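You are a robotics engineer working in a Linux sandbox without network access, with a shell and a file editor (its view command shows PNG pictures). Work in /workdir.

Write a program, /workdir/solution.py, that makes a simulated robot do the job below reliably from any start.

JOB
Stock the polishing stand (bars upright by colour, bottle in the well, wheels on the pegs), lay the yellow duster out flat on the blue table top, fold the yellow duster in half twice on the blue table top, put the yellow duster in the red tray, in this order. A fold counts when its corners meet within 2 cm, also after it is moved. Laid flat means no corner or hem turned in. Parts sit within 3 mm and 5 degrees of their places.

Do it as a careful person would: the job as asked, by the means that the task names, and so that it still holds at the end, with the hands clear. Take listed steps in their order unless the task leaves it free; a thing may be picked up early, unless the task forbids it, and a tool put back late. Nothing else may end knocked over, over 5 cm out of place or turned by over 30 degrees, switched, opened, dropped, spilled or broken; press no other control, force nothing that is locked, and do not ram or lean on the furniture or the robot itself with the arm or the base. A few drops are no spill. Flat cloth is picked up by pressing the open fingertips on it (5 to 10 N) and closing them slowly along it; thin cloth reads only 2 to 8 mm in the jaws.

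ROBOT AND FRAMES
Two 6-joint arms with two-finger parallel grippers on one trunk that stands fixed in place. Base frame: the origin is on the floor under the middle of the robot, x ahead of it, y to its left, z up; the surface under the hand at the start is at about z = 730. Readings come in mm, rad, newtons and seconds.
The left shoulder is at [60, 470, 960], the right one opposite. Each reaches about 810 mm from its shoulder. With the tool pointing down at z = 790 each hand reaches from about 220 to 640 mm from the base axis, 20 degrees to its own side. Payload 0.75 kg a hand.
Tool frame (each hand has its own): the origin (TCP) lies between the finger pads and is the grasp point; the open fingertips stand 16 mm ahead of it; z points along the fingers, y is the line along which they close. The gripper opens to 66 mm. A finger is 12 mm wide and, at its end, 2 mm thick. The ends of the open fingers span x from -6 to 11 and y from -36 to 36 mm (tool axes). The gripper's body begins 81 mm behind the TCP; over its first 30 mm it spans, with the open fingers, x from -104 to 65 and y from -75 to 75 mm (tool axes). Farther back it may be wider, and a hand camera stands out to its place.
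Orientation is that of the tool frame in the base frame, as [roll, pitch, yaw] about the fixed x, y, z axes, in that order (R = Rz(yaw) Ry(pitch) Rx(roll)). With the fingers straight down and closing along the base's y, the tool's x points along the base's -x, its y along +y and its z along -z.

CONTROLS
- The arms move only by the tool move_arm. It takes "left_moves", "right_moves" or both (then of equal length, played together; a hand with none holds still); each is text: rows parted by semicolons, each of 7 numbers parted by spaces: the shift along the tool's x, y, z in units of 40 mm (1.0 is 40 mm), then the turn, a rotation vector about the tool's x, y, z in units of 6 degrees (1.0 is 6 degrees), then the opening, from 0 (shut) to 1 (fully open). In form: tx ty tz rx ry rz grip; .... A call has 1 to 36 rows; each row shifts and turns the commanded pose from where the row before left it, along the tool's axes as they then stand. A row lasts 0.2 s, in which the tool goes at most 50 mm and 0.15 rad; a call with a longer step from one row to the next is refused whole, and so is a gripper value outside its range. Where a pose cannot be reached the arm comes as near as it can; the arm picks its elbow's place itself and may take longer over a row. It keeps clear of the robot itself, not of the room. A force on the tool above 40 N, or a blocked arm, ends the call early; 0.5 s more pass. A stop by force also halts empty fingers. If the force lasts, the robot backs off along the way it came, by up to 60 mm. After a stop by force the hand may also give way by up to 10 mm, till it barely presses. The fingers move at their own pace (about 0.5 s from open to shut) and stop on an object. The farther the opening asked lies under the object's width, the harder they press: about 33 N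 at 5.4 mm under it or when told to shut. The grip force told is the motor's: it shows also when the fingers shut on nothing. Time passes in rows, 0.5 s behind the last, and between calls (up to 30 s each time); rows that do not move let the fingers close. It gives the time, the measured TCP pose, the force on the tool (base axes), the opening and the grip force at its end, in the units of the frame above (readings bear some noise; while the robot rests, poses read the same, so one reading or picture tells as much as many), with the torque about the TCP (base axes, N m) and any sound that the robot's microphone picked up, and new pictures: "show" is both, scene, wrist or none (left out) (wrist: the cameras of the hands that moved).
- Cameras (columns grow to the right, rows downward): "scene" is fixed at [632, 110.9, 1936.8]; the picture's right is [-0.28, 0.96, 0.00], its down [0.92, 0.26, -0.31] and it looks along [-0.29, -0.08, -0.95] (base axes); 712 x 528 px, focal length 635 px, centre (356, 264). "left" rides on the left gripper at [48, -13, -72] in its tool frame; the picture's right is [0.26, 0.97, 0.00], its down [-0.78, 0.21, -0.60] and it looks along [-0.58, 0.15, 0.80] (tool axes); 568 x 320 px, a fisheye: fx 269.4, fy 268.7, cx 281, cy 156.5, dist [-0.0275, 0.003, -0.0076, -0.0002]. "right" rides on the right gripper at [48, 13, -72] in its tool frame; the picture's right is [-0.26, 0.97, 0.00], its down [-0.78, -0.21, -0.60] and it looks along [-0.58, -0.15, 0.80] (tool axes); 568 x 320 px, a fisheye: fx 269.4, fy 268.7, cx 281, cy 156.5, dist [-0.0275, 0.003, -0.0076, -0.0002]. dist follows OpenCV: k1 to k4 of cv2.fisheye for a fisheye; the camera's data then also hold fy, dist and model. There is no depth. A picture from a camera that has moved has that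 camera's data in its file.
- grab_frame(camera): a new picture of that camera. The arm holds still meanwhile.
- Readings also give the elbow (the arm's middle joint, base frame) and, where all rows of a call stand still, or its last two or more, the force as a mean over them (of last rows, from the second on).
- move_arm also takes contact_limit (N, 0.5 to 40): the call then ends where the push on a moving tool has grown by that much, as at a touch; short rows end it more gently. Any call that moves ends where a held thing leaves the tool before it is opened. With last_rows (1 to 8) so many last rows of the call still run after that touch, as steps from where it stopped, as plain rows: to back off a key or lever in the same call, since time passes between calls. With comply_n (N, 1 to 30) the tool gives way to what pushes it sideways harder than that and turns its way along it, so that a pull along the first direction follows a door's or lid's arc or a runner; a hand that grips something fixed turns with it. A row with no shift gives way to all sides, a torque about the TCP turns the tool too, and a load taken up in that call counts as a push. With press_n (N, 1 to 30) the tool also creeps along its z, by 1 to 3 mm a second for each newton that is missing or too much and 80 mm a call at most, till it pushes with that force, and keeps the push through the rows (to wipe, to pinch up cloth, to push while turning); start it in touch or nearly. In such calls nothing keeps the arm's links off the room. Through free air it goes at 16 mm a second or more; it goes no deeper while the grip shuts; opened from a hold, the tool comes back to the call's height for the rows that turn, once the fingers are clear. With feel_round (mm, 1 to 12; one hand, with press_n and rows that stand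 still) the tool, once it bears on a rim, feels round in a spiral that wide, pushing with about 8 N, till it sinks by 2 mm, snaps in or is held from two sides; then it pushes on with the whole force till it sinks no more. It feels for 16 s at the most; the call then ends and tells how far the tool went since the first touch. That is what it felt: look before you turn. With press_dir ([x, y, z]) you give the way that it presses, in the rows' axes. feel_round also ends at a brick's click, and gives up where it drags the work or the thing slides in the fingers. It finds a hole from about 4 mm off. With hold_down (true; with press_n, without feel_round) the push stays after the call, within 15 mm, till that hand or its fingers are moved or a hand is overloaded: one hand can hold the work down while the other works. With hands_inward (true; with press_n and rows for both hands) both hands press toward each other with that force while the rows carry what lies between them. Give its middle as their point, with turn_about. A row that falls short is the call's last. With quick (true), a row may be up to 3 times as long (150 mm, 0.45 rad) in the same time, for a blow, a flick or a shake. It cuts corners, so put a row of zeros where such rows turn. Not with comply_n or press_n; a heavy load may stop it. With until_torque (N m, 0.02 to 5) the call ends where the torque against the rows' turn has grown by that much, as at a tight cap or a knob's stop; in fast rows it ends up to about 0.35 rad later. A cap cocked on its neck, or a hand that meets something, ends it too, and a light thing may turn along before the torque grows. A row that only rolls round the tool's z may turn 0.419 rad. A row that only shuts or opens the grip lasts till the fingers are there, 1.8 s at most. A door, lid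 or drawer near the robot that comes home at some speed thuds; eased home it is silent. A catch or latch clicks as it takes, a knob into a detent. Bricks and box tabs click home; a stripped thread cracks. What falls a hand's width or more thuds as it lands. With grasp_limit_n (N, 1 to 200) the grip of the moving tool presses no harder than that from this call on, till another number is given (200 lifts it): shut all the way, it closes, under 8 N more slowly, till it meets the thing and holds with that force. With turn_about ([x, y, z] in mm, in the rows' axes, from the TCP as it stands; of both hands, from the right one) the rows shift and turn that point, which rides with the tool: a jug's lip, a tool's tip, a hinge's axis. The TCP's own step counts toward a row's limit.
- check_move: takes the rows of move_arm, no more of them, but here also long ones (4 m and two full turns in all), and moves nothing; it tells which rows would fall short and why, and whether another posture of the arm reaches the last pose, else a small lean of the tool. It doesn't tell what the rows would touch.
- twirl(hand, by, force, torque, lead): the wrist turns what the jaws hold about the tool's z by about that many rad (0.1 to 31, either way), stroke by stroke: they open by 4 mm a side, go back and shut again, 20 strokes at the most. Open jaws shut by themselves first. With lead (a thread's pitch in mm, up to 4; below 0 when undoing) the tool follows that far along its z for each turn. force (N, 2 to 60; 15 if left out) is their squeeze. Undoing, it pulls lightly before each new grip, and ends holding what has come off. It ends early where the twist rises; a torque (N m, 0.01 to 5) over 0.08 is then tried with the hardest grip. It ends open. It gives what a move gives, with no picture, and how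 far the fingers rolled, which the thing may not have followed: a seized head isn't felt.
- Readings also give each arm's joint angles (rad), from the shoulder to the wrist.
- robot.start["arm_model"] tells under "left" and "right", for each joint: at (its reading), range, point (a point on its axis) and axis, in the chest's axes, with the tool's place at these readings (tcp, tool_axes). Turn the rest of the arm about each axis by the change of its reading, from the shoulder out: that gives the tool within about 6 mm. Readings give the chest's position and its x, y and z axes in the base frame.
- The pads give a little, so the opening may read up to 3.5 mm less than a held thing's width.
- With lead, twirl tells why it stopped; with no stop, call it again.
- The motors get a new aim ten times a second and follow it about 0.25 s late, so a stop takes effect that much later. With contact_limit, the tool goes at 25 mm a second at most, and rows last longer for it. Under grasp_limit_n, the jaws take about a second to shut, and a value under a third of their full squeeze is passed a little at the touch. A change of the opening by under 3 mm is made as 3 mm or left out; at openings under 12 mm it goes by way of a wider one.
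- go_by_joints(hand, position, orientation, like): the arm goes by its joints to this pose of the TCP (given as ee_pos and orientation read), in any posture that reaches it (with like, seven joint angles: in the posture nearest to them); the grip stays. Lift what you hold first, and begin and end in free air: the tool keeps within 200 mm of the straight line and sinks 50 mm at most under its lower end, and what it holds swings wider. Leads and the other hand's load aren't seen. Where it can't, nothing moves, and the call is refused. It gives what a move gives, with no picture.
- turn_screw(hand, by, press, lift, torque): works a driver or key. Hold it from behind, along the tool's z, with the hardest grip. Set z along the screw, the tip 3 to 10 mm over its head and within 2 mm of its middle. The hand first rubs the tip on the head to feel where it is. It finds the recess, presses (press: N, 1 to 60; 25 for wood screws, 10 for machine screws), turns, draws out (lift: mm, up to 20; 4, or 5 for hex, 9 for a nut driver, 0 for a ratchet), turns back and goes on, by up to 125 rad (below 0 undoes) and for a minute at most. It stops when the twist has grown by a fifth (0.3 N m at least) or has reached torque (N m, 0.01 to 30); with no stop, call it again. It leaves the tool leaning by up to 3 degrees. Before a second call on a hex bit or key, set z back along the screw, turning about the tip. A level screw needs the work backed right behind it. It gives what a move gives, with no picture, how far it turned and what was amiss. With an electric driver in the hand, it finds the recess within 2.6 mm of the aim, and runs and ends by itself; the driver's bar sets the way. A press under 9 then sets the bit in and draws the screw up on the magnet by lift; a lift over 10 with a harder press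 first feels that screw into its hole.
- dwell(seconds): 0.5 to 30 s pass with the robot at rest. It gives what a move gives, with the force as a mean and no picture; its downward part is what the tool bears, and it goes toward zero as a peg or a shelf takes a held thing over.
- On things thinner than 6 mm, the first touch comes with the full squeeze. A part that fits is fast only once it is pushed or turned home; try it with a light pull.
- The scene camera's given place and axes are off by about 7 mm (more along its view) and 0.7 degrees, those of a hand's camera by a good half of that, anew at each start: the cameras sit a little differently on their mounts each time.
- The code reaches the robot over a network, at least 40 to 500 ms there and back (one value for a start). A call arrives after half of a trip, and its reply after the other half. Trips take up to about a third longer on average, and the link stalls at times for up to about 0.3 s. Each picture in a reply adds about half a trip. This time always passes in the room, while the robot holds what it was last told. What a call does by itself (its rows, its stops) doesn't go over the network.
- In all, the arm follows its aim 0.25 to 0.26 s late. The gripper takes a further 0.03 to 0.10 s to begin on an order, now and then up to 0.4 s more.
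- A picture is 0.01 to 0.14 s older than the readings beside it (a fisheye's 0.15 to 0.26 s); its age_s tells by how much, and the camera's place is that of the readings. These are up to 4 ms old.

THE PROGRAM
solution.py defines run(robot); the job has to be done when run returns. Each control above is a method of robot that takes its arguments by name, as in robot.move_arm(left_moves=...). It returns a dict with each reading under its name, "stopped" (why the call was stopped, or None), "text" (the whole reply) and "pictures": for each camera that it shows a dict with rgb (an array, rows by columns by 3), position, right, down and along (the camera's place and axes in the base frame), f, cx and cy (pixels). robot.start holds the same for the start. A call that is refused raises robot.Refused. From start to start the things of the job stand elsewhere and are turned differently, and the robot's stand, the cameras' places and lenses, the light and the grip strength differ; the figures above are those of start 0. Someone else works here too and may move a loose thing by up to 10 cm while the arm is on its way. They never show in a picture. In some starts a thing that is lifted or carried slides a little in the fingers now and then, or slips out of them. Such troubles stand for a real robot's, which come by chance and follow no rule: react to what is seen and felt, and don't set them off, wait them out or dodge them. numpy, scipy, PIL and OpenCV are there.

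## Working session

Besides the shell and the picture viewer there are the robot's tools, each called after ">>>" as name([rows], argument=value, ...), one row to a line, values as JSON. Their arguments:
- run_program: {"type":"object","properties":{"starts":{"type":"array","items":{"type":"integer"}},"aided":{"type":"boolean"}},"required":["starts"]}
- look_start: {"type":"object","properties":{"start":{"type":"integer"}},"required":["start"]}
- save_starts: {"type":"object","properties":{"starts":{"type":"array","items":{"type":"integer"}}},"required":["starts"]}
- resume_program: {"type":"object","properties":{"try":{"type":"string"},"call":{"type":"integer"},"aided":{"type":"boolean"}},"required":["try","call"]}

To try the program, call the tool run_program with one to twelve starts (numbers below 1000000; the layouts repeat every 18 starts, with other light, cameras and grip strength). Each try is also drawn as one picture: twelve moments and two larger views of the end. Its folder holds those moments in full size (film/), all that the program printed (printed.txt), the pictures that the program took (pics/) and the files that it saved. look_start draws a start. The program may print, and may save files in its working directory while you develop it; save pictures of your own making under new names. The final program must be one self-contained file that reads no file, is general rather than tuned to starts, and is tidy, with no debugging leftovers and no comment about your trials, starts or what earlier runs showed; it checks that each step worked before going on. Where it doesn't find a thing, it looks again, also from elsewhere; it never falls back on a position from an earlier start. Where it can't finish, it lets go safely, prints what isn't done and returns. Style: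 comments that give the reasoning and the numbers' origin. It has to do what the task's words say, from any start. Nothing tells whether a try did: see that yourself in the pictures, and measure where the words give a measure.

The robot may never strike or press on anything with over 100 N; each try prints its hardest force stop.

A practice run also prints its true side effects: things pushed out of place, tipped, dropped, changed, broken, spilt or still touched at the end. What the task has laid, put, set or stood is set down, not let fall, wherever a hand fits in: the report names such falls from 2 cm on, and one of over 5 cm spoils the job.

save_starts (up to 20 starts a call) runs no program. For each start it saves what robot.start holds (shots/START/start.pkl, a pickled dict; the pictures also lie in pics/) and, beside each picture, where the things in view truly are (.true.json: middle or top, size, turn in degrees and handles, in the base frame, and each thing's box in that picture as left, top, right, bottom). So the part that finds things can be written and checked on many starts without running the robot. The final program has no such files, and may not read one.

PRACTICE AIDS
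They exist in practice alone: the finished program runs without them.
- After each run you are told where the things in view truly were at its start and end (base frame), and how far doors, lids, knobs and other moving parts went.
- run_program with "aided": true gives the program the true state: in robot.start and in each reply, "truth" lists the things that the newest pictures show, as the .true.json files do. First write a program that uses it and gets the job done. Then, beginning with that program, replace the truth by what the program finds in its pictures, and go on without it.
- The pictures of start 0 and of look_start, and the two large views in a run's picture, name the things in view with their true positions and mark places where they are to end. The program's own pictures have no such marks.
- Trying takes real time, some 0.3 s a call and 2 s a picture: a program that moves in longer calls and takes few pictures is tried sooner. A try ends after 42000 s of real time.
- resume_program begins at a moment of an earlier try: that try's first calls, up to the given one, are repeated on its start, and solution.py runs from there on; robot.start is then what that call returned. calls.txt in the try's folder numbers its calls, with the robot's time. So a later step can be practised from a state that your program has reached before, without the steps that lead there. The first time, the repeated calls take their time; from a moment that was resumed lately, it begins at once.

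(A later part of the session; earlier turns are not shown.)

```bash
cd /workdir && cat runs/180_*/out.txt | cut -c1-220; cat > dev/t180.py <<'E'
import cv2,numpy as np,glob,sys
d=glob.glob('/workdir/runs/%s_*/pics/'%sys.argv[1])[0]
a=[cv2.imread(n) for n in sorted(glob.glob(d+'*left.png'))[-2:]]
b=[cv2.resize(cv2.imread(n)[130:290,300:584],None,fx=2,fy=2) for n in sorted(glob.glob(d+'*scene.png'))[-2:]]
cv2.imwrite('/tmp/v.png',np.vstack([np.hstack(a),np.hstack(b)]))
E
python3 dev/t180.py 180
```

```text
[0 0s 0w] resumed /workdir/runs/174_start264/ck320.pkl 0.54
[321 0s 1w] = fold_second [[78, -77, 1], [78, -74, 14], [74, -67, 13], [69, -72, 1]] top 32 GAP [16 11] [148. 148.] short 7 fill 0.997 -1 True
[321 0s 1w] LAYERS fold_second 9,-5,0 9,-2,13 5,5,12 top 32
[321 0s 1w] CHECKPOINT 
[325 747s 8w] pressed left [377.4 106.2 733.3] [ 0.3 -1.4  1.4] [-3.8  5.1 13.1] heading -1.21 lean 9.99
[325 747s 8w] pin {'D': 18, 'span': 38, 'step': 4, 'F': 4, 'pics': 1} [  0.2 -19.4   5.4]
[326 747s 9w] open CLOTH [[453, -46, 1], [453, -43, 14], [449, -36, 13], [444, -41, 1]] top 31.00 open 0.27
[327 750s 14w] shut 8.90 [  4.6 -16.6   4.7] [-4.6  5.7 11.2]
[328 750s 15w] shut CLOTH [[454, -51, 1], [454, -47, 16], [464, -19, 12], [446, -46, 1]] top 33.00 open 0.25
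[330 756s 34w] laid, held CLOTH [[435, 250, 5], [435, 254, 19], [447, 295, 9], [425, 251, 5]] top 30.00 open 0.26
[330 756s 34w] [334.7 387.1 746.6]
[334 764s 44w] = into_tray [[78, -79, 5], [78, -76, 20], [96, -37, 9], [68, -77, 5]] top 29 GAP [49 49] [149. 151.] short 24 fill 1.019 8 False
[334 764s 44w] LAYERS into_tray 10,-1,0 10,3,15 22,44,4 top 29
[334 764s 44w] CHECKPOINT 
```

View /tmp/v.png

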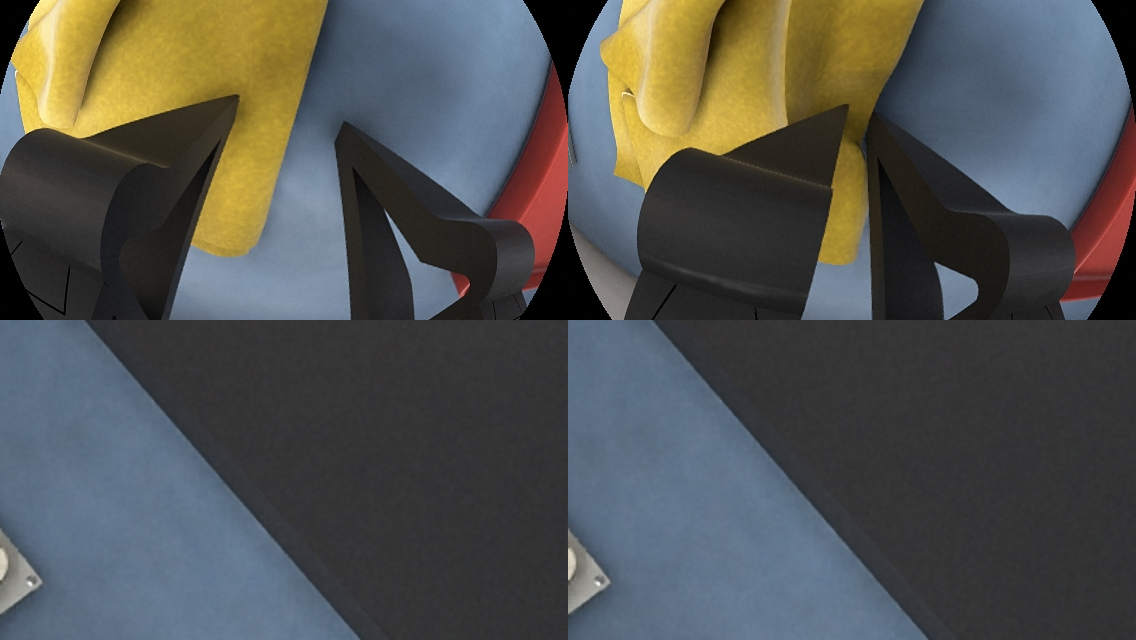

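```bash
cd /workdir && python3 - <<'E'
p='src/55_cloth.py'; s=open(p).read()
s=s.replace("self.shortfalls().max() < 18","self.shortfalls().max() < 21"); open(p,'w').write(s)
p='src/80_fold.py'; s=open(p).read()
s=s.replace('''    open_edge = X                       # the side on which the hems of the first fold lie
''','''    open_edge = X                       # the side on which the hems of the first fold lie
    gap = 0.0                           # between the layers' corners, as last seen
''')
s=s.replace('''        gap = self.close_look(corner, out, height, (20, 10, 0)).corner_gap(corner, out)
        note("GAP SEEN", gap)
        return gap
''','''        self.gap = self.close_look(corner, out, height, (20, 10, 0)).corner_gap(corner, out)
        note("GAP SEEN", self.gap)
        return self.gap
''')
open(p,'w').write(s)
p='src/90_job.py'; s=open(p).read()
s=s.replace('''            note("UNFOLDED", begun)
''','''            note("UNFOLDED", begun)
        if self.gap > 20:               # let pass only because too few moves were left to do better
            raise Failed("it is in the tray, but its corners seem to lie %.0f mm apart" % self.gap)
''')
open(p,'w').write(s)
E
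python3 build.py && python3 dev/undefined.py solution.py; grep -n "self\.gap\b\|def gap" solution.py; awk 'length>140{print NR": "length}' solution.py | tr '\n' ' '; sed -n 60,560p solution.py
```

```text
unused top []
unused attrs []
longest 151 over130 25
2545:def gaping(shut, width, way=UP):
2764:        self.gap = self.close_look(corner, out, height, (20, 10, 0)).corner_gap(corner, out)
2765:        return self.gap
2812:        if self.gap > 20:               # let pass only because too few moves were left to do better
2813:            raise Failed("it is in the tray, but its corners seem to lie %.0f mm apart" % self.gap)
1700: 143 1906: 141 2141: 151 2231: 146 2345: 141 2645: 144 2648: 148     """The point that lies `height` over the table at xy."""
    return np.array([xy[0], xy[1], TABLE_Z + height])


def hand_turn(yaw, lean=0.0):
    """Tool axes with the jaws level: `lean` swings the fingers from straight down toward heading `yaw`."""
    return rot_z(yaw) @ rot_y(-lean) @ DOWN


class Pose:
    """A rigid placement; `a * b` chains two, `a(points)` carries points into the outer frame."""

    def __init__(self, p=(0.0, 0.0, 0.0), R=np.eye(3)):
        self.p, self.R = np.array(p, float), np.array(R, float)

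    def __mul__(self, other):
        return Pose(self(other.p), self.R @ other.R)

    def __call__(self, points):
        return np.asarray(points, float) @ self.R.T + self.p

    def inv(self):
        return Pose(-self.R.T @ self.p, self.R.T)

    def moved(self, shift, turn=(0.0, 0.0, 0.0)):
        """Shifted, and turned about its own origin, along the outer axes."""
        return Pose(self.p + shift, rot(turn) @ self.R)

    def raised(self, height):
        return Pose(self.p + height * UP, self.R)

    def backed(self, distance):
        """Drawn back along its own z."""
        return Pose(self.p - distance * self.R[:, 2], self.R)

    def toward(self, other, part):
        return self.moved(part * (other.p - self.p), part * rotvec(other.R @ self.R.T))

    @property
    def yaw(self):
        return np.arctan2(self.R[1, 0], self.R[0, 0])


def on_table(x, y, yaw=0.0):
    return Pose((x, y, TABLE_Z), rot_z(yaw))


# ---------------------------------------------------------------- arms

ROW_MM, ROW_RAD = 48.0, 0.145           # just under what a row may do


class Arm:
    """One arm. Its joint angles are taken in the right arm's sense and always with the elbow up."""

    def __init__(self, name, start):
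        self.name = name
        model = start["arm_model"][name]
        points, chest = np.array(model["point"]), np.array([0.0, 0.0, start["chest position"][2]])
        upper = points[3] - points[1]
        self.shoulder = points[1] + chest
        self.upper, self.fore = norm(upper), norm(points[5] - points[3])
        self.hand = norm(np.array(model["tcp"]) - points[5])
        self.crook = np.arctan2(norm(upper[:2]), upper[2]) - model["at"][1]
        ranges = np.delete(np.array(model["range"]), 2, axis=0)
        # Stay off the joints' ends, off the stretched elbow and off the straight wrist.
        self.low = np.maximum(ranges[:, 0] + 0.08, [-9, -9, self.crook + 0.27, -2.0, 0.2, -9])
        self.high = np.minimum(ranges[:, 1] - 0.06, [9, 9, 2.75, 2.0, 9, 9])
        self.senses = np.where([1, 0, 0, 1, 0, 1], -np.sign(self.shoulder[1]), 1)      # the left arm is the mirror image
        self.offset = np.zeros(6)       # true joint angles less their readings, found by calibration
        self.side = np.zeros(6)         # the way each joint last moved, -1 to 1
        self.slack = np.zeros(3)        # how far the aim lies inside what the hand presses on
        self.aim_R = DOWN.copy()        # rows are given in the commanded axes; they start straight down
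        self.opening = FULL_OPEN
        self.read(start)

    def read(self, reply):
        turn = Rotation.from_euler("xyz", reply[self.name + "_orientation"]).as_matrix()
        self.read_pose = Pose(reply[self.name + "_ee_pos"], turn)
        self.read_q = self.solve(self.read_pose)
        self.strayed = np.abs(np.delete(reply[self.name + "_joint angles"], 2) * self.senses - self.read_q).max() > 0.4
        self.width = reply[self.name + "_width"]
        self.force = np.array(reply[self.name + "_contact_force"])

    @property
    def q(self):
        return self.read_q + self.offset

    @property
    def pose(self):
        return self.forward(self.q)

    def joints_at(self, q):
        """Elbow and wrist."""
        heading = rot_z(q[0])
        elbow = self.shoulder + heading @ rot_y(q[1] + self.crook)[:, 2] * self.upper
        return elbow, elbow + heading @ rot_y(q[1] + q[2])[:, 2] * self.fore

    def forward(self, q):
        R = rot_z(q[0]) @ rot_y(q[1] + q[2]) @ rot_z(q[3]) @ rot_y(q[4]) @ rot_z(q[5])
        return Pose(self.joints_at(q)[1] + self.hand * R[:, 2], R)

    def solve(self, pose):
        """Joint angles for a tool pose; beyond its reach the arm comes out stretched."""
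        w = pose.p - self.hand * pose.R[:, 2] - self.shoulder
        cos_bend = (w @ w - self.upper ** 2 - self.fore ** 2) / (2 * self.upper * self.fore)
        bend = np.arccos(np.clip(cos_bend, -1, 1))
        slope = np.arctan2(np.hypot(w[0], w[1]), w[2])
        slope -= np.arctan2(self.fore * np.sin(bend), self.upper + self.fore * np.cos(bend))
        heading = np.arctan2(w[1], w[0])
        M = (rot_z(heading) @ rot_y(slope + bend)).T @ pose.R
        return np.array([heading, slope - self.crook, bend + self.crook, np.arctan2(M[1, 2], M[0, 2]),
                         np.arccos(np.clip(M[2, 2], -1, 1)), np.arctan2(M[2, 1], -M[2, 0])])

    def room(self, pose):
        """How far the joint nearest to its limit stays off it; below zero the pose is out of reach."""
        q = self.solve(pose)
        return min((q - self.low).min(), (self.high - q).min())

    def play(self, q):
        """How far friction leaves each joint behind its aim: half the gap between the step responses
        in the two directions. It grows with the load, so at the shoulder with the wrist's reach."""
        reach = norm((self.joints_at(q)[1] - self.shoulder)[:2])
        return np.array([2.2, 2.5 + 0.028 * reach, 4.0, 2.0, 2.0, 1.0]) * 1e-3

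    def find_aim(self):
        """Reckon the commanded axes anew, since stops change them. Parked, the hand droops 22 mrad from them."""
        self.aim_R = rot(-0.022 * rot_z(self.q[0])[:, 1]) @ self.forward(self.read_q + self.play(self.q) * self.side).R

    def aims(self, path):
        """Poses to command so that the true hand runs through `path`, friction allowed for."""
        last, side = self.q, self.side.copy()
        poses, sides = [self.forward(self.read_q + self.play(last) * side).moved(self.slack)], [side]
        for pose in path:
            q = np.clip(self.solve(pose), self.low - 0.05, self.high + 0.05)
            side = np.clip(side + (q - last) / 1e-3, -1, 1)     # a step of 2 mrad counts as a reversal
            poses.append(self.forward(q - self.offset + self.play(q) * side))
            sides.append(side)
            last = q
        return poses, sides

    def swing(self, goal, here=None, speed=34.0):
        """A path through free air: the TCP on a straight line, the wrist unwinding as its joints must."""
        here = here or self.pose
        q0, q1 = self.solve(here), self.solve(goal)

        def along(part):
            by_joints = self.forward(q0 + part * (q1 - q0))
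            return Pose(here.p + part * (goal.p - here.p), by_joints.R)

        steps = [along(part) for part in np.linspace(0, 1, 9)]
        if min(self.room(pose) for pose in steps[1:-1]) < min(0.0, self.room(here)):
            def along(part):
                return self.forward(q0 + part * (q1 - q0))
            steps = [along(part) for part in np.linspace(0, 1, 9)]
        return [along(part) for part in eased(rows_needed(steps, speed))]


def rows_needed(poses, speed):
    pairs = list(zip(poses, poses[1:]))
    return max(sum(norm(b.p - a.p) for a, b in pairs) / speed,
               sum(norm(rotvec(b.R @ a.R.T)) for a, b in pairs) / 0.11)


def eased(rows):
    """Fractions of a way that takes `rows` rows at full speed, with a soft start and stop."""
    count = int(np.ceil(rows + (1.5 if rows > 1 else 0.5)))
    index = np.arange(count) + 0.5
    pace = np.minimum(1.0, np.minimum(index, count - index) / 1.5)
    return np.cumsum(pace) / pace.sum()


def line(start, goal, speed=30.0):
    """A straight path, `speed` mm a row at the most."""
    return [start.toward(goal, part) for part in eased(rows_needed([start, goal], speed))]


def through(poses, speed=30.0):
    return [pose for a, b in zip(poses, poses[1:]) for pose in line(a, b, speed)]


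class Mover:
    """Plays paths of true tool poses on the robot."""

    def __init__(self, robot):
        self.robot = robot
        self.left, self.right = Arm("left", robot.start), Arm("right", robot.start)
        self.arms = (self.left, self.right)

    def other(self, arm):
        return self.left if arm is self.right else self.right

    def play(self, paths, openings=None, pressing=False, **options):
        """Run {arm: poses}. `openings` gives an arm one width, or one for each pose.

        With `pressing` the path ends against something. Returns why the robot stopped, or None.
        """
        count = max(len(path) for path in paths.values())
        tracks = {}
        for arm, path in paths.items():
            widths = list(np.atleast_1d((openings or {}).get(arm, arm.opening)))
            widths += widths[-1:] * (count - len(widths))
            tracks[arm] = (*arm.aims(list(path) + [path[-1]] * (count - len(path))), widths)
        rows = {arm: [] for arm in paths}
        for i in range(count):
            pieces = max(max(norm(aims[i + 1].p - aims[i].p) / ROW_MM,
                             norm(rotvec(aims[i + 1].R @ aims[i].R.T)) / ROW_RAD)
                         for aims, _, _ in tracks.values())
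            pieces = int(pieces / (3 if options.get("quick") else 1)) + 1
            for arm, (aims, sides, widths) in tracks.items():
                step = ((aims[i + 1].p - aims[i].p) / pieces, rotvec(aims[i + 1].R @ aims[i].R.T) / pieces)
                rows[arm] += [(*step, widths[i], sides[i + 1])] * pieces
        stopped = None
        for first in range(0, len(next(iter(rows.values()))), 36):
            stopped = self.send({arm: rows[arm][first:first + 36] for arm in paths}, options)
            if stopped:
                break
        for arm, path in paths.items():
            short = path[-1].p[2] - arm.pose.p[2]
            arm.slack = min(0.0, short) * UP if pressing and not stopped else np.zeros(3)
        return stopped

    def send(self, rows, options):
        texts, turns = {}, {}
        for arm, steps in rows.items():
            R, lines, turns[arm] = arm.aim_R, [], []
            for shift, turn, width, _ in steps:
                numbers = [*(R.T @ shift / 40), *(R.T @ turn / (6 * DEG)), np.clip(width / FULL_OPEN, 0, 1)]
                lines.append(" ".join("%.5f" % number for number in numbers))
                R = rot(turn) @ R
                turns[arm].append(R)
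            texts[arm.name + "_moves"] = ";".join(lines)
        try:
            reply = self.robot.move_arm(**texts, **options)
        except self.robot.Refused as reason:
            raise Failed("a move was refused: %s" % reason)
        for arm in self.arms:
            arm.read(reply)
        for arm, steps in rows.items():
            done = -1
            if reply["stopped"]:
                words = reply["stopped"].replace(":", " ").replace(",", " ").split()
                numbers = [int(b) for a, b in zip(words, words[1:]) if a == "row" and b.isdigit()]
                done = min(numbers[0], len(steps)) - 1 if numbers else -1
            arm.aim_R, arm.opening, arm.side = turns[arm][done], steps[done][2], steps[done][3]
            if "measured" in (reply["stopped"] or "") or norm(rotvec(arm.aim_R @ arm.read_pose.R.T)) > 5 * DEG:
                arm.aim_R = arm.read_pose.R     # the robot has taken its aim back to where it stands
        return reply["stopped"]

    def regain_posture(self, arm, goal):
        """Bring an arm whose elbow or wrist has flipped over to a goal in free air, in the posture that all plans assume."""
        q = arm.solve(goal)
        try:
            arm.read(self.robot.go_by_joints(hand=arm.name, position=goal.p.tolist(), like=np.insert(q * arm.senses, 2, 0).tolist(),
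                                             orientation=Rotation.from_matrix(goal.R).as_euler("xyz").tolist()))
        except self.robot.Refused:
            return
        arm.aim_R, arm.slack = goal.R, np.zeros(3)

    def go(self, arm, *goals, speed=30.0, opening=None, **options):
        """Straight lines through the goals."""
        openings = None if opening is None else {arm: opening}
        return self.play({arm: through([arm.pose, *goals], speed)}, openings, **options)

    def hold_still(self, openings, rows=1, **options):
        """Rows without motion, in which the fingers go to {arm: width, or one width for each row}."""
        steps = {arm: [(np.zeros(3), np.zeros(3), width, arm.side) for width in np.resize(widths, rows)]
                 for arm, widths in openings.items()}
        return self.send(steps, options)

    def press(self, arm, force, way):
        """Creep straight down, by about `way` mm, till the hand pushes with `force`."""
        rows = min(36, int(max(0.0, way) / 3.2) + 4)        # through the air it creeps 16 mm a second
        self.play({arm: [arm.pose.raised(-1.5)] * rows}, pressing=True,
                  press_n=force, press_dir=list(arm.aim_R.T @ -UP))

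    def settle(self, goals, within=1.2, tries=3):
        """Correct what friction has left between the hands and their goals."""
        for _ in range(tries):
            off = {arm: [goal] for arm, goal in goals.items()
                   if norm((arm.pose.p - goal.p) * [1, 1, 0.5]) > within}
            if not off:
                return
            self.play(off)


# ---------------------------------------------------------------- cameras and edge fitting

class Lens:
    """Maps between a camera's own frame and its pixels (pinhole, or OpenCV's fisheye)."""

    def __init__(self, picture):
        self.focal = np.array([picture["f"], picture.get("fy", picture["f"])])
        self.centre = np.array([picture["cx"], picture["cy"]], float)
        self.dist = picture.get("dist")

    def stretch(self, angle):
        return np.polyval([*self.dist[::-1], 1.0], angle * angle)

    def pixels(self, X):
        if self.dist is None:
            return X[..., :2] / X[..., 2:] * self.focal + self.centre
        radius = np.hypot(X[..., 0], X[..., 1]) + 1e-9
        angle = np.minimum(np.arctan2(radius, X[..., 2]), 1.4)      # the model turns back beyond 80 degrees
        return X[..., :2] * (angle * self.stretch(angle) / radius)[..., None] * self.focal + self.centre

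    def rays(self, pixels):
        m = (np.asarray(pixels, float) - self.centre) / self.focal
        if self.dist is None:
            return unit(np.concatenate([m, np.ones_like(m[..., :1])], -1))
        radius = norm(m) + 1e-9
        angle = radius
        for _ in range(6):
            angle = radius / self.stretch(angle)
        return np.concatenate([m * (np.sin(angle) / radius)[..., None], np.cos(angle)[..., None]], -1)


def given_pose(picture):
    axes = np.array([picture["right"], picture["down"], picture["along"]], float).T
    return Pose(picture["position"], Rotation.from_matrix(axes).as_matrix())


class View:
    """A picture with its camera's pose; `clear` marks the pixels that nothing of the robot covers."""

    def __init__(self, picture, pose):
        self.picture, self.rgb = picture, np.asarray(picture["rgb"], np.float32)
        self.lens, self.pose = Lens(picture), pose
        self.clear = np.ones(self.rgb.shape[:2], bool)
        self.blur, self.blurred = None, None
        smooth = cv2.GaussianBlur(self.rgb, (0, 0), 0.7)
        logs = np.log(smooth + 4)
        self.light = smooth.mean(2)
        self.chroma = np.dstack([logs[..., 0] - logs[..., 1], logs[..., 2] - logs[..., 1]])

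    def project(self, points, pose=None):
        pose = pose or self.pose
        return self.lens.pixels((np.asarray(points, float) - pose.p) @ pose.R)

    def lift(self, pixels, height):
        """The points `height` over the table that show at these pixels."""
        rays = self.lens.rays(pixels) @ self.pose.R.T
        return self.pose.p + rays * (TABLE_Z + height - self.pose.p[2]) / np.minimum(rays[..., 2:], -1e-3)

    def spots(self, height=0.0):
        """The same for every pixel of the picture."""
        return self.lift(np.indices(self.clear.shape)[::-1].transpose(1, 2, 0), height)

    def colours(self, pixels, blur=0.6):
        if blur != self.blur:
            self.blur, self.blurred = blur, cv2.GaussianBlur(self.rgb, (0, 0), blur)
        where = [pixels[..., 1], pixels[..., 0]]
        return np.stack([map_coordinates(self.blurred[..., k], where, order=1, mode="nearest") for k in range(3)], -1)

    def shows(self, pixels, border=3):
        rows, columns = self.clear.shape
        x, y = np.rint(pixels[..., 0]).astype(int), np.rint(pixels[..., 1]).astype(int)
        inside = (x >= border) & (x < columns - border) & (y >= border) & (y < rows - border)
        return inside & self.clear[y.clip(0, rows - 1), x.clip(0, columns - 1)]

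    def silhouette(self, points):
        """Mask of the convex body that the points span."""
        mask = np.zeros(self.clear.shape, np.uint8)
        pixels = np.clip(self.project(points), -2000, 2000)
        cv2.fillConvexPoly(mask, cv2.convexHull(np.rint(pixels * 8).astype(np.int32)), 1, shift=3)
        return mask > 0

    def cover(self, points, margin=2):
        self.clear = self.clear & ~grown(self.silhouette(points), margin)

    def table_chroma(self, region):
        """The blue top is the commonest bluish thing in a region of the table: take that colour."""
        chroma = self.chroma[region & self.clear]
        bluish = chroma[:, 1] - chroma[:, 0]
        low, high = np.percentile(bluish, (60, 92))
        return np.median(chroma[(bluish >= low) & (bluish <= high)], 0)

    def painted(self, colour):
        """Mask of one colour. Its limits lie between the clusters of log(R/G) and log(B/G), taken
        against the blue top's own, which cancels the light's and the camera's cast."""
        u, v = (self.chroma - self.reference).transpose(2, 0, 1)
        if colour == "blue":
            mask = (v - u > 0.24) & (u < -0.1)
        elif colour == "green":
            mask = (u < -0.15) & (v < -0.3)
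        elif colour == "brown":
            mask = (u > 0.42) & (u < 0.8) & (v < -0.55 * u) & (v > -1.25 * u)
        elif colour == "red":
            mask = (u > 0.65) & (v > -0.55 * u)
        elif colour == "yellow":
            mask = (v < -0.55) & (u > 0.1) & (v < -1.5 * u)
        else:
            mask = (np.hypot(u - 0.19, v + 0.22) < 0.16)        # grey or white
        return mask & (self.light > 22) & self.clear


def grown(mask, pixels):
    """A mask widened by so many pixels, or narrowed if the number is negative."""
    disc = cv2.getStructuringElement(cv2.MORPH_ELLIPSE, (2 * abs(pixels) + 1,) * 2)
    return (cv2.dilate if pixels > 0 else cv2.erode)(mask.astype(np.uint8), disc) > 0


def blobs(mask, least):
    """Connected pieces of a mask with at least so many pixels, largest first."""
    count, labels, stats, _ = cv2.connectedComponentsWithStats(mask.astype(np.uint8))
    order = sorted(range(1, count), key=lambda k: -stats[k, cv2.CC_STAT_AREA])
    return [labels == k for k in order if stats[k, cv2.CC_STAT_AREA] >= least]


def mask_pixels(mask):
    return np.argwhere(mask)[:, ::-1].astype(float)


# An edge model is an array with one row per sample: point, direction across the edge, direction
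# along it, and the mix of R, G, B that rises across it (all zero: any change of colour will do).
RED, GREEN, BLUE = (1, 0, 0), (0, 1, 0), (0, 0, 1)
BLUISH, LIGHT, ANY = (-1.5, 0, 1.5), (0.4, 0.4, 0.4), (0, 0, 0)


def edge_line(a, b, across, mix, step=4.0):
    a, b = np.array(a, float), np.array(b, float)
    count = max(2, int(norm(b - a) / step))
    parts = (np.arange(count) + 1.0) / (count + 1)
    return np.c_[a + parts[:, None] * (b - a), np.tile([*across, *unit(b - a), *mix], (count, 1))]


def edge_box(x0, x1, y0, y1, z, mix, inward, step=4.0):
    """A level rectangle whose colour rises inward (1) or outward (-1)."""
    corners = np.array([(x0, y0, z), (x1, y0, z), (x1, y1, z), (x0, y1, z)], float)
    return np.vstack([edge_line(a, b, inward * np.cross(UP, unit(b - a)), mix, step)
                      for a, b in zip(corners, np.roll(corners, -1, 0))])


def ring(radius, z, count=32):
    angles = np.arange(count) * 2 * np.pi / count
    return np.c_[radius * np.cos(angles), radius * np.sin(angles), np.full(count, float(z))]


def edge_ring(centre, radius, mix, inward, count=32):
    out = ring(1.0, 0.0, count)
    return np.c_[centre + radius * out, -inward * out, np.cross(UP, out), np.tile(mix, (count, 1))]


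def edge_pixels(view, seen_from, edges):
    """Pixels and unit normals of the edges for a camera at `seen_from` in the edges' own frame."""
    pixels = view.project(edges[:, :3], seen_from)
    along = unit(view.project(edges[:, :3] + 0.1 * edges[:, 6:9], seen_from) - pixels)
    normals = np.c_[-along[:, 1], along[:, 0]]
    across = view.project(edges[:, :3] + 0.1 * edges[:, 3:6], seen_from) - pixels
    return pixels, normals * np.where(np.sum(normals * across, 1) < 0, -1, 1)[:, None]


class Matches:
    """For each edge sample, the nearest strong edge of the right kind within `reach` pixels."""

    def __init__(self, view, seen_from, edges, reach):
        pixels, normals = edge_pixels(view, seen_from, edges)
        shown = view.shows(pixels)
        edges, pixels, normals = edges[shown], pixels[shown], normals[shown]
        offsets = np.arange(-reach - 1, reach + 1.1, 0.5)
        colours = view.colours(pixels[:, None] + offsets[:, None] * normals[:, None], max(0.6, reach / 6))
        change, offsets = colours[:, 2:] - colours[:, :-2], offsets[1:-1]
        mixes = edges[:, None, 9:12]
        rise = np.where(mixes.any(-1), np.sum(change * mixes, -1), norm(change) / 1.5)
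        peaks = (rise[:, 1:-1] >= rise[:, :-2]) & (rise[:, 1:-1] >= rise[:, 2:])
        best = np.argmax(peaks * rise[:, 1:-1] * np.exp(-0.5 * (offsets[1:-1] / reach) ** 2), 1) + 1
        before, top, after = (rise[np.arange(len(rise)), best + k] for k in (-1, 0, 1))
        found = (top >= before) & (top >= after) & (top > 6 / max(1.0, reach / 5))   # 6 levels a pixel beat the grain
        shift = offsets[best] + 0.25 * (before - after) / np.minimum(before - 2 * top + after, -1e-6)
        self.view, self.sought = view, len(edges)
        self.points, self.normals = edges[found, :3], normals[found]
        self.pixels = (pixels + shift[:, None] * normals)[found]

    def misses(self, seen_from):
        return np.sum((self.view.project(self.points, seen_from) - self.pixels) * self.normals, 1)

    def hits(self, seen_from, within=0.9):
        return int(np.sum(np.abs(self.misses(seen_from)) < within))


def softened(misses, scale):
    """Residuals whose squares follow Cauchy's loss, so that wrong matches count little."""
    return scale * np.sign(misses) * np.sqrt(np.log1p((misses / scale) ** 2))


def fit_edges(view, edges, seen_from, spread, reaches=(8, 5, 3, 2)):
    """Fit numbers x, each about as large as `spread` says, until the edges lie on the picture's.

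    seen_from(x) is the camera's pose in the edges' frame; `edges` may be a function of that pose.
    Returns x, the count of samples that agree and the count that were in view.
    """
    spread = np.asarray(spread, float)
    x, matches = np.zeros(len(spread)), None
    for reach in reaches:
        matches = Matches(view, seen_from(x), edges(seen_from(x)) if callable(edges) else edges, reach)
        x = least_squares(lambda v: np.r_[softened(matches.misses(seen_from(v)), reach / 4), v / spread],
                          x, x_scale=spread, max_nfev=10).x
    return x, matches.hits(seen_from(x)), matches.sought


def edge_score(view, seen_from, edges, blur=2.0):
```

```bash
cd /workdir && sed -n 561,1060p solution.py
```

```text
    """How well signed edges agree with the picture: a broad measure for coarse searches."""
    pixels, normals = edge_pixels(view, seen_from, edges)
    change = view.colours(pixels + 1.5 * blur * normals, blur) - view.colours(pixels - 1.5 * blur * normals, blur)
    return float(np.sum(np.tanh(np.sum(change * edges[:, 9:12], 1) / 40) * view.shows(pixels)))


# ---------------------------------------------------------------- the fixed things and calibration

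# The stand in its own frame (middle of the plate, on the table), measured in close pictures of it.
PLATE_HALF, PLATE_TOP, RACK_TOP, PEG_TOP = (62.0, 130.0), 8.0, 26.5, 38.0
STAND_BOX = (-62.0, 62.0, -130.0, 130.0, 0.0, RACK_TOP)
RACK = (11.3, 62.3, -70.5, 130.4)
POCKETS = [(36.7, 28.0 + 60.1 * k) for k in (-1, 0, 1)]
TAG_X, TAG_HALF = (13.7, 21.4), 17.0
WELL, WELL_RADIUS = (35.0, -100.0), 23.0
PEGS = [(-25.0, 85.2 * k) for k in (1, 0, -1)]
BAR_COLOURS = ("blue", "green", "brown")


def stand_edges():
    (x, y), z = PLATE_HALF, PLATE_TOP
    edges = [edge_line((-x, -y, z), (-x, y, z), (1, 0, 0), RED),
             edge_line((-x, -y, z), (10, -y, z), (0, 1, 0), RED),
             edge_line((-x, y, z), (5, y, z), (0, -1, 0), RED),
             edge_box(*RACK, RACK_TOP, RED, 1),
             edge_ring((*WELL, RACK_TOP - 0.6), WELL_RADIUS, RED, 1),
             edge_ring((WELL[0] - 0.2, WELL[1], RACK_TOP - 0.6), 16.8, RED, -1)]
    for px, py in POCKETS:
        edges.append(edge_box(*TAG_X, py - TAG_HALF, py + TAG_HALF, RACK_TOP, (0.5, 0.2, 0.3), -1, 2.5))
        # The far wall's chamfer is bright, so that edge shows 1.6 mm short of the opening's.
        edges.append(edge_box(px - 12.6, px + 10.7, py - 19.0, py + 19.0, RACK_TOP, GREEN, -1))
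    return np.vstack(edges)


def table_edges():
    """The near edge and both ends of the blue top; the far edge lies in the wall's shade."""
    x, y = TABLE_HALF - 0.7             # the rim is a little rounded
    return np.vstack([edge_line((-x, -y, 0), (-x, y, 0), (1, 0, 0), BLUISH, 10),
                      edge_line((-x, -y, 0), (x, -y, 0), (0, 1, 0), BLUE, 10),
                      edge_line((-x, y, 0), (x, y, 0), (0, -1, 0), BLUE, 10)])


def fingertip_edges(width):
    """The outline of both fingertips as the hand camera sees it, in the tool frame."""
    edges = []
    for side in (-1, 1):
        near, far = np.array([8.2, side * width / 2, TIP]), np.array([-1.4, side * width / 2, TIP])
        edges += [edge_line(near, far, (0, -side, 0), LIGHT, 0.8),
                  edge_line(near + (0, side * 0.5, 0), near + (1.4, side * 9.0, -14), (0, 0, 1), LIGHT, 1.2),
                  edge_line(far, far + (-2.1, 0, -14), (0, -side, 0), LIGHT, 1.2)]
    return np.vstack(edges)


STAND_EDGES, TABLE_EDGES = stand_edges(), table_edges()


def finger_bodies(width):
    """Corner points of two convex bodies that hold the fingers, in the tool frame."""
    return [np.array([(x, side * (width / 2 + y), z) for z, xs, ys in
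                      ((TIP, (-2, 9), (0, 2)), (-35, (-11, 16), (0, 36)), (-62, (-16, 24), (0, 46)))
                      for x in xs for y in ys]) for side in (-1, 1)]


def box_points(x0, x1, y0, y1, z0, z1):
    return np.array(list(itertools.product((x0, x1), (y0, y1), (z0, z1))), float)


def arm_bodies(arm):
    """Corner points of convex bodies that hold an arm, in the base frame."""
    elbow, wrist = arm.joints_at(arm.q)
    cube, pose = box_points(-55, 55, -55, 55, -55, 55), arm.pose
    return [np.vstack([cube + arm.shoulder, cube + elbow]), np.vstack([cube + elbow, cube + wrist]),
            pose(box_points(-115, 70, -80, 80, -200, -60)), *(pose(body) for body in finger_bodies(arm.width))]


class World(Mover):
    """The robot with what its cameras have learnt about its own errors and the fixed things.

    The joints' readings are off by a constant angle each, and every camera sits a little off its
    given place. All of these are fitted together to the edges of the stand and of the table.
    """

    # How far each unknown may be expected to be off: a little over what the robot's description gives.
    SPREAD = {"scene": [6.0, 6.0, 12.0] + [0.7 * DEG] * 3, "stand": [50.0, 50.0, 0.2], "table": [50.0, 50.0, 0.2]}
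    for hand in ("left", "right"):
        SPREAD[hand] = [0.7 * DEG] * 3 + [3 * DEG] * 3
        SPREAD[hand + " mount"] = [4.0, 4.0, 6.0] + [0.3 * DEG] * 3

    def __init__(self, robot):
        super().__init__(robot)
        self.errors = {name: np.zeros(len(spread)) for name, spread in self.SPREAD.items()}
        pictures = robot.start["pictures"]
        self.given = {"scene": given_pose(pictures["scene"])}
        for arm in self.arms:
            self.given[arm.name] = arm.read_pose.inv() * given_pose(pictures[arm.name])
        self.sightings, self.references = [], {}
        self.tag_votes = np.zeros((len(POCKETS), len(BAR_COLOURS)))

    def mount(self, arm, errors=None):
        """The hand camera in the tool frame."""
        error = (errors or self.errors)[arm.name + " mount"]
        return self.given[arm.name].moved(error[:3], error[3:])

    def camera_pose(self, arm, read_q, errors):
        if arm is None:
            return self.given["scene"].moved(errors["scene"][:3], errors["scene"][3:])
        return arm.forward(read_q + errors[arm.name]) * self.mount(arm, errors)

    def thing_pose(self, name, errors=None):
        return on_table(*(self.given[name] + (errors or self.errors)[name]))

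    @property
    def stand(self):
        return self.thing_pose("stand")

    @property
    def table(self):
        return self.thing_pose("table")

    def look(self, arm=None):
        """A new picture from an arm's camera, or from the scene camera."""
        name = arm.name if arm else "scene"
        picture = self.robot.grab_frame(camera=name)["pictures"][name]
        read_q = arm.read_q if arm else None
        view = View(picture, self.camera_pose(arm, read_q, self.errors))
        view.arm, view.read_q = arm, read_q
        if arm:
            rows, columns = np.indices(view.clear.shape)
            view.clear = np.hypot(columns - view.lens.centre[0], rows - view.lens.centre[1]) < 265   # the lens's rim
            for body in finger_bodies(arm.width):
                view.cover(arm.pose(body), 3)
        else:
            for body in arm_bodies(self.left) + arm_bodies(self.right):
                view.cover(body, 0)
            view.cover(box_points(-240, PLATFORM_X, -590, 590, PLATFORM_Z - 60, PLATFORM_Z), 0)
        if name not in self.references:
            self.references[name] = view.table_chroma(self.over_table(view.spots(), -10))
        view.reference = self.references[name]
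        return view

    def over_table(self, points, margin=0.0):
        """Which points lie over the blue top, widened by `margin`; till that is found, right ahead."""
        if "table" not in self.given:
            return (np.abs(points[..., :2] - (450, 100)) < (200, 400)).all(-1)
        return (np.abs(self.table.inv()(points)[..., :2]) < TABLE_HALF + margin).all(-1)

    def seen_from(self, view, thing, errors=None):
        """The camera's pose in a thing's frame."""
        errors = errors or self.errors
        if thing == "fingers":
            return self.mount(view.arm, errors)
        return self.thing_pose(thing, errors).inv() * self.camera_pose(view.arm, view.read_q, errors)

    def adjust(self, scale=0.6):
        """Fit all errors to all sightings."""
        names = list(self.SPREAD)
        spread = np.concatenate([self.SPREAD[name] for name in names])
        cuts = np.cumsum([len(self.SPREAD[name]) for name in names])[:-1]

        def residuals(x):
            errors = dict(zip(names, np.split(x, cuts)))
            # Neighbouring samples share their errors, so each counts for less than its own 0.3 px.
            return np.concatenate([x / spread] + [
                softened(matches.misses(self.seen_from(matches.view, thing, errors)), scale) * 0.7
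                for thing, matches in self.sightings])

        x = least_squares(residuals, np.concatenate([self.errors[name] for name in names]),
                          x_scale=spread, max_nfev=12).x
        self.errors = dict(zip(names, np.split(x, cuts)))
        for arm in self.arms:
            arm.offset = self.errors[arm.name]

    def sight_stand(self, view, search):
        """Match the stand's edges, from a camera whose direction may be `search` off. True if found."""
        guess = self.seen_from(view, "stand")
        steps = np.arange(-search, search + 1e-6, 0.8 * DEG) if search else [0.0]
        rolls = (-3 * DEG, 0.0, 3 * DEG) if search else [0.0]
        trials = [guess * Pose(R=rot(turn)) for turn in itertools.product(steps, steps, rolls)]
        trials.sort(key=lambda pose: -edge_score(view, pose, STAND_EDGES[::2]))
        fits = []
        for trial in trials[:4]:
            x, hits, sought = fit_edges(view, STAND_EDGES, lambda x: trial.moved(x[:3], x[3:]),
                                        [10.0] * 3 + [0.05] * 3, (6, 4, 3, 2))
            fits.append((hits, sought, trial.moved(x[:3], x[3:])))
        hits, sought, pose = max(fits, key=lambda fit: fit[0])
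        if hits < max(50, 0.5 * sought):
            return False
        self.sightings.append(("stand", Matches(view, pose, STAND_EDGES, 2)))
        for k, (_, y) in enumerate(POCKETS):
            pixels = view.project([(np.mean(TAG_X), y + dy, RACK_TOP) for dy in range(-12, 13, 4)], pose)
            columns, rows = np.rint(pixels[view.shows(pixels)]).astype(int).T
            self.tag_votes[k] += [view.painted(colour)[rows, columns].sum() for colour in BAR_COLOURS]
        return True

    def sight_fingers(self, views):
        """Match the fingertips' outline, which ties the camera's mount to the jaws.

        In the mean of several pictures the dark fingers stay sharp and all else blurs to grey.
        """
        arm = views[0].arm
        mean = View(dict(views[0].picture, rgb=np.mean([view.rgb for view in views], 0)), views[0].pose)
        mean.arm = arm
        edges, guess = fingertip_edges(arm.width), self.given[arm.name]
        trials = [guess.moved(shift) for shift in itertools.product(range(-10, 11), range(-8, 9), range(-12, 13, 4))]
        trial = max(trials, key=lambda pose: edge_score(mean, pose, edges[::2]))
        x, hits, sought = fit_edges(mean, edges, trial.moved, [3.0] * 3, (6, 4, 3, 2))
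        if hits > 0.5 * sought:
            self.sightings += 2 * [("fingers", Matches(mean, trial.moved(x), edges, 2))]

    def sight_table(self, view, reach):
        matches = Matches(view, self.seen_from(view, "table"), TABLE_EDGES, reach)
        self.sightings.append(("table", matches))

    def park(self, *arms):
        """Beside the shoulders the hands hide nothing of the table from above."""
        paths = {}
        for arm in arms or self.arms:
            outward = np.sign(arm.shoulder[1])
            goal = Pose(arm.shoulder + (215, outward * 170, 10), hand_turn(outward * 20 * DEG))
            for pose in (goal, arm.pose.toward(goal, 0.5).raised(100), arm.pose.raised(100)):
                if arm.strayed:
                    self.regain_posture(arm, pose)
            if norm(arm.pose.p - goal.p) > 40:
                paths[arm] = arm.swing(goal)
        if paths and not self.play(paths):
            for arm in paths:
                arm.find_aim()

    def blue_middle(self, view):
        """The table's middle by the blue in the scene camera's picture, good to 1 cm. The platform may hide the
        near edge, so the distance is taken from the far one, of which the last 9 mm don't show as blue."""
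        blue = blobs((norm(view.chroma - view.reference) < 0.09) & view.clear, 5000)
        if not blue:
            return None
        low, high = np.percentile(view.lift(mask_pixels(grown(blue[0], -2)), 0), (1, 99), axis=0)
        return high[0] + 9 - TABLE_HALF[0], (low[1] + high[1]) / 2

    def find_table_and_stand(self, view):
        """First places of both in the scene camera's picture. True if they are found."""
        def best_of(edges, trials, blur):
            return max(trials, key=lambda t: edge_score(view, on_table(*t).inv() * view.pose, edges, blur))

        middle = self.blue_middle(view)
        if not middle:
            return False
        trials = itertools.product(middle[0] + np.arange(-10, 11, 10), middle[1] + np.arange(-100, 101, 10),
                                   np.arange(-8, 9, 2) * DEG)
        self.given["table"] = np.array(best_of(TABLE_EDGES[::2], trials, 3.0))

        grey = blobs(grown(grown(view.painted("grey") & self.over_table(view.spots(), -15), -2), 2), 1500)
        if not grey:
            return False
        middle = np.median(view.lift(mask_pixels(grey[0]), 12), 0)
        trials = itertools.product(middle[0] + np.arange(-18, 19, 6), middle[1] + np.arange(-18, 19, 6),
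                                   np.arange(-180, 180, 4) * DEG)
        self.given["stand"] = np.array(best_of(STAND_EDGES[::3], trials, 2.0))
        for reach in (6, 4, 2, 2):
            self.sightings = [("stand", Matches(view, self.seen_from(view, "stand"), STAND_EDGES, reach))]
            self.sight_table(view, 2 * reach)
            self.adjust(reach / 4)
        matches = self.sightings[0][1]
        return matches.hits(self.seen_from(view, "stand")) > 0.45 * matches.sought

    def viewpoint(self, arm, target, yaw, lean, lowest=150.0):
        """The nearest pose in reach whose camera has `target` in the free part of its picture."""
        R = hand_turn(yaw, lean)
        sight = R @ unit(np.array([-0.4, -0.08 * np.sign(self.given[arm.name].p[1]), 0.92]))
        for distance in range(150, 560, 20):
            pose = Pose(target - distance * sight - R @ self.given[arm.name].p, R)
            if (pose.p[2] > TABLE_Z + lowest and arm.room(pose) > 0.03 and pose.p[0] > PLATFORM_X + 60
                    and pose.p[0] < self.table.p[0] + TABLE_HALF[0] - 150):
                return pose
        return None

    def calibrate(self):
        self.park()
        if not any(self.find_table_and_stand(self.look()) for _ in range(3)):
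            raise Failed("the stand and the table were not found")
        # Views of the stand that differ in heading and lean separate the joints' errors;
        # views along the table's edges carry the fit into the rest of the left arm's work space.
        plans = {self.right: [(0, 0), (50, 10), (-45, 0), (80, 25), (10, -20), (25, 30)],
                 self.left: [(-55, 20), (-85, 30), (-30, 35), (-110, 20), (-65, 40)]}
        for arm, turns in plans.items():
            views, seen = [], 0
            for yaw, lean in turns:
                pose = self.viewpoint(arm, self.stand.p, yaw * DEG, lean * DEG)
                if pose is None or seen == 4:
                    continue
                self.play({arm: arm.swing(pose)})
                views.append(self.look(arm))
                if self.sight_stand(views[-1], 2.4 * DEG if seen else 8.8 * DEG):
                    seen += 1
                    self.adjust()
            if not seen:
                raise Failed("the %s hand's camera did not find the stand" % arm.name)
            for spot, yaw in (((-170, -50), -130), ((-150, 330), 70)) if arm is self.left else (((-170, -250), 120),):
                pose = self.viewpoint(arm, self.table((*spot, 0)), yaw * DEG, 0.0)
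                if pose is not None:
                    self.play({arm: arm.swing(pose)})
                    views.append(self.look(arm))
            self.park(arm)
            self.sight_fingers(views)
            earlier = list(self.sightings)
            for reach in (8, 4, 2):
                self.sightings = list(earlier)
                for view in views:
                    self.sight_table(view, reach)
                self.adjust(max(0.6, reach / 4))
        self.sightings = []             # their pictures take much memory
        off = (self.blue_middle(self.look()) or self.table.p)[0] - self.table.p[0]
        if abs(off) > 16:               # then the platform's edge was taken for the table's
            self.errors["table"][0] += off


# ---------------------------------------------------------------- finding the parts

def lathed(*profile):
    return np.vstack([ring(radius, z, 20) for radius, z in profile])


# Each kind about its middle, own z up as it is to stand. `coloured` leaves out the bottle's white cap.
SHAPES = {"bar": box_points(-11, 11, -17, 17, -36, 36),
          "bottle": lathed((16, -40), (16, 12), (9, 40)),
          "wheel": lathed((25, -9), (25, 9))}
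COLOURED = dict(SHAPES, bottle=lathed((16, -40), (16, 12), (14, 19), (9, 26)))
TRAY_HALF, TRAY_RIM, TRAY_FLOOR = 105.0, 25.0, 4.0
TRAY = box_points(-TRAY_HALF, TRAY_HALF, -TRAY_HALF, TRAY_HALF, 0, TRAY_RIM)
KINDS = {"blue": "bar", "green": "bar", "brown": "bar", "red": "bottle", "grey": "wheel"}
# The ways a kind can rest on the table: upright first, then as it may lie after a fall.
ON_SIDE = rot_y(np.pi / 2)
STANCES = {"bar": [np.eye(3), ON_SIDE, ON_SIDE @ rot_z(np.pi / 2)], "bottle": [np.eye(3), ON_SIDE],
           "wheel": [np.eye(3)]}


def resting(kind, x, y, yaw=0.0, stance=np.eye(3), floor=0.0):
    return Pose(at((x, y), floor - (SHAPES[kind] @ stance[2]).min()), rot_z(yaw) @ stance)


def drum_edges(radius, low, high, eye, rims):
    """The two sides of a cylinder about z, and what shows from `eye` of the rims at these heights."""
    edges = []
    for z in rims:
        rim = edge_ring((0, 0, z), radius, ANY, -1, int(2.5 * radius))
        end_shows = eye[2] > high if z == high else eye[2] < low
        edges.append(rim[end_shows | (np.sum(rim[:, 3:6] * (eye - rim[:, :3]), 1) > 0)])
    if norm(eye[:2]) > 1.3 * radius:
        for side in (-1, 1):
            out = rot_z(np.arctan2(eye[1], eye[0]) + side * np.arccos(radius / norm(eye[:2])))[:, 0]
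            edges.append(edge_line(radius * out + low * UP, radius * out + high * UP, out, ANY, 2.0))
    return edges


def part_edges(kind, eye):
    """The edges of a part that show from `eye`, in its own frame."""
    if kind == "wheel":
        face = 9.0 * np.sign(eye[2])
        return np.vstack(drum_edges(25.0, -9, 9, eye, (-9, 9)) + [edge_ring((0, 0, face), 5.5, ANY, 1, 24)])
    if kind == "bottle":
        return np.vstack(drum_edges(16.0, -40, 12, eye, [-40]) + drum_edges(8.7, 27, 40, eye, [40]))
    half, edges = np.diag(SHAPES[kind].max(0)), []
    for k, a, b in itertools.product(range(3), (-1, 1), (-1, 1)):
        faces = a * half[k - 1], b * half[k - 2]
        if any((eye - face) @ face > 0 for face in faces):
            edges.append(edge_line(sum(faces) - half[k], sum(faces) + half[k], unit(faces[0]), ANY, 2.0))
    return np.vstack(edges)


def sharpened(view, kind, pose_of, spread, reaches=(5, 3, 2)):
    """The pose pose_of(x) at which a part's edges lie on the picture's, and the share of them that do."""
    x, hits, sought = fit_edges(view, lambda eye: part_edges(kind, eye.p), lambda x: pose_of(x).inv() * view.pose,
                                spread, reaches)
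    return pose_of(x), hits / max(sought, 30)


class Part:
    def __init__(self, colour, pose, match=1.0):
        self.colour, self.kind, self.pose, self.match = colour, KINDS[colour], pose, match

    @property
    def upright(self):
        return abs(self.pose.R[2, 2]) > 0.9

    @property
    def points(self):
        return self.pose(SHAPES[self.kind])


class Outline:
    """The free border of a patch of colour, to which the outline of a convex body is fitted."""

    def __init__(self, view, blob):
        self.view, self.blob = view, blob
        contours = cv2.findContours(blob.astype(np.uint8), cv2.RETR_EXTERNAL, cv2.CHAIN_APPROX_NONE)[0]
        border = np.vstack(contours)[:, 0]
        border = border[view.shows(border) & grown(view.clear, -2)[border[:, 1], border[:, 0]]]
        # Outlines are convex in a pinhole picture, so work in one that looks straight at the patch.
        ahead = view.lens.rays(mask_pixels(blob).mean(0))
        across = unit(np.cross((0, 1, 0), ahead))
        self.axes = np.c_[across, np.cross(ahead, across), ahead]
        self.border = self.flat(view.lens.rays(border[::max(1, len(border) // 120)]))

    def flat(self, camera_points):
        X = camera_points @ self.axes
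        return X[:, :2] / np.maximum(X[:, 2:], 1e-3) * self.view.lens.focal[0]

    def misses(self, points):
        """Pixels by which the border lies outside the body's outline."""
        flat = self.flat(self.view.pose.inv()(points))
        hull = flat[cv2.convexHull(flat.astype(np.float32), returnPoints=False)[:, 0]]
        sides = unit(np.roll(hull, -1, 0) - hull)
        normals = np.c_[sides[:, 1], -sides[:, 0]]
        return (self.border @ normals.T - np.sum(normals * hull, 1)).max(1) + 1.0    # colour ends a pixel early

    def fit(self, shape, pose_of, spread):
        """The pose pose_of(x) that fits best. A last unknown takes up how generously the patch was cut."""
        spread = np.r_[spread, 1.5]
        x = np.zeros(len(spread))
        for scale in (6.0, 1.2):
            x = least_squares(lambda v: np.r_[softened(self.misses(pose_of(v[:-1])(shape)) + v[-1], scale),
                                              2 * v / spread], x, x_scale=spread, max_nfev=15).x
        return pose_of(x[:-1])

    def match(self, points):
        """The overlap of patch and body, as a part of what either covers in the clear."""
        body, blob = self.view.silhouette(points), grown(self.blob, 1)
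        return np.sum(body & blob & self.view.clear) / max(1, np.sum((body | blob) & self.view.clear))


def part_in(view, blob, colour, floor=0.0):
    """The part, resting so high over the table, that explains a patch best; or None."""
    kind, outline, found = KINDS[colour], Outline(view, blob), []
    if len(outline.border) < 12:
        return None
    for stance in STANCES[kind]:
        lying = stance[2, 2] < 0.5
        x, y, _ = view.lift(mask_pixels(blob).mean(0), resting(kind, 0, 0, 0, stance, floor).p[2] - TABLE_Z)
        yaws = np.arange(0, 180, 45) if kind == "bar" else np.arange(0, 360, 60) if lying else [0]
        for yaw in np.radians(yaws):
            pose = outline.fit(COLOURED[kind], lambda v: resting(kind, x + v[0], y + v[1], yaw + v[2], stance, floor),
                               (30, 30, 1.0))
            # A part counts as fallen only where that explains its patch clearly better.
            found.append(Part(colour, pose, outline.match(pose(COLOURED[kind])) - 0.05 * lying))
        if max(part.match for part in found) > 0.86:
            break
    part = max(found, key=lambda part: part.match)
    rough = part.pose
    part.pose = sharpened(view, kind, lambda v: rough.moved((v[0], v[1], 0), v[2] * UP), (4, 4, 0.3), (3, 2, 2))[0]
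    return part


def tracked(view, part):
    """The part where a picture has it, if that is close to its known place. It need not show whole."""
    pose, share = sharpened(view, part.kind, lambda v: part.pose.moved((v[0], v[1], 0), v[2] * UP),
                            (3, 3, 0.05), (10, 6, 3, 2))
    body = view.silhouette(pose(COLOURED[part.kind])) & view.clear
    coloured = view.painted(part.colour)[body].sum() / max(body.sum(), 200)
    return Part(part.colour, pose, share) if min(share, coloured) > 0.3 and share + coloured > 1.05 else None


def patches(view, colour, region):
    """Patches of a part's colour with holes and notches filled, each with its area in mm2."""
    mask = view.painted(colour) & region
    if colour == "grey":
        mask &= view.light > 0.8 * np.median(view.light[region & view.clear])
    for blob in blobs(grown(grown(mask, -1), 1), 40):
        pixels = mask_pixels(blob)
        filled = cv2.fillConvexPoly(blob.astype(np.uint8), cv2.convexHull(pixels.astype(np.int32)), 1) > 0
        distance = norm(view.lift(pixels.mean(0), 20) - view.pose.p)
        yield filled, filled.sum() * (distance / view.lens.focal[0]) ** 2


class Finder(World):
    """Keeps track of the loose parts."""

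    def __init__(self, robot):
        super().__init__(robot)
        self.loose, self.seated, self.tray, self.heap = [], [], None, np.zeros((0, 3))

    def find_tray(self, view):
        """The tray is the one large red thing on the table. True if it is found."""
        for blob, area in patches(view, "red", self.over_table(view.spots(), 10)):
            if area > 15000:
                outline, (x, y, _) = Outline(view, blob), view.lift(mask_pixels(blob).mean(0), 10)
                fits = [outline.fit(TRAY, lambda v: on_table(x + v[0], y + v[1], yaw + v[2]), (40, 40, 1.0))
                        for yaw in (0.0, 45 * DEG)]
                best = max(fits, key=lambda pose: outline.match(pose(TRAY)))
                if outline.match(best(TRAY)) > 0.85:
                    self.tray = on_table(*best.p[:2], wrap(best.yaw, np.pi / 2))
                    return True
        return False

    def on_stand(self, points, margin=0.0):
        return (np.abs(self.stand.inv()(points)[..., :2]) < np.add(PLATE_HALF, margin)).all(-1)

    def parts_seen(self, view):
        region = self.over_table(view.spots(), 10) | self.over_table(view.spots(80), 10)
        stand = view.silhouette(self.stand(box_points(*STAND_BOX)))
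        for body in [part.points for part in self.seated] + [self.tray(TRAY)]:
            region &= ~grown(view.silhouette(body), 3)
        region &= ~grown(grown(view.painted("yellow"), -1), 4)      # the duster's shaded folds look brown
```

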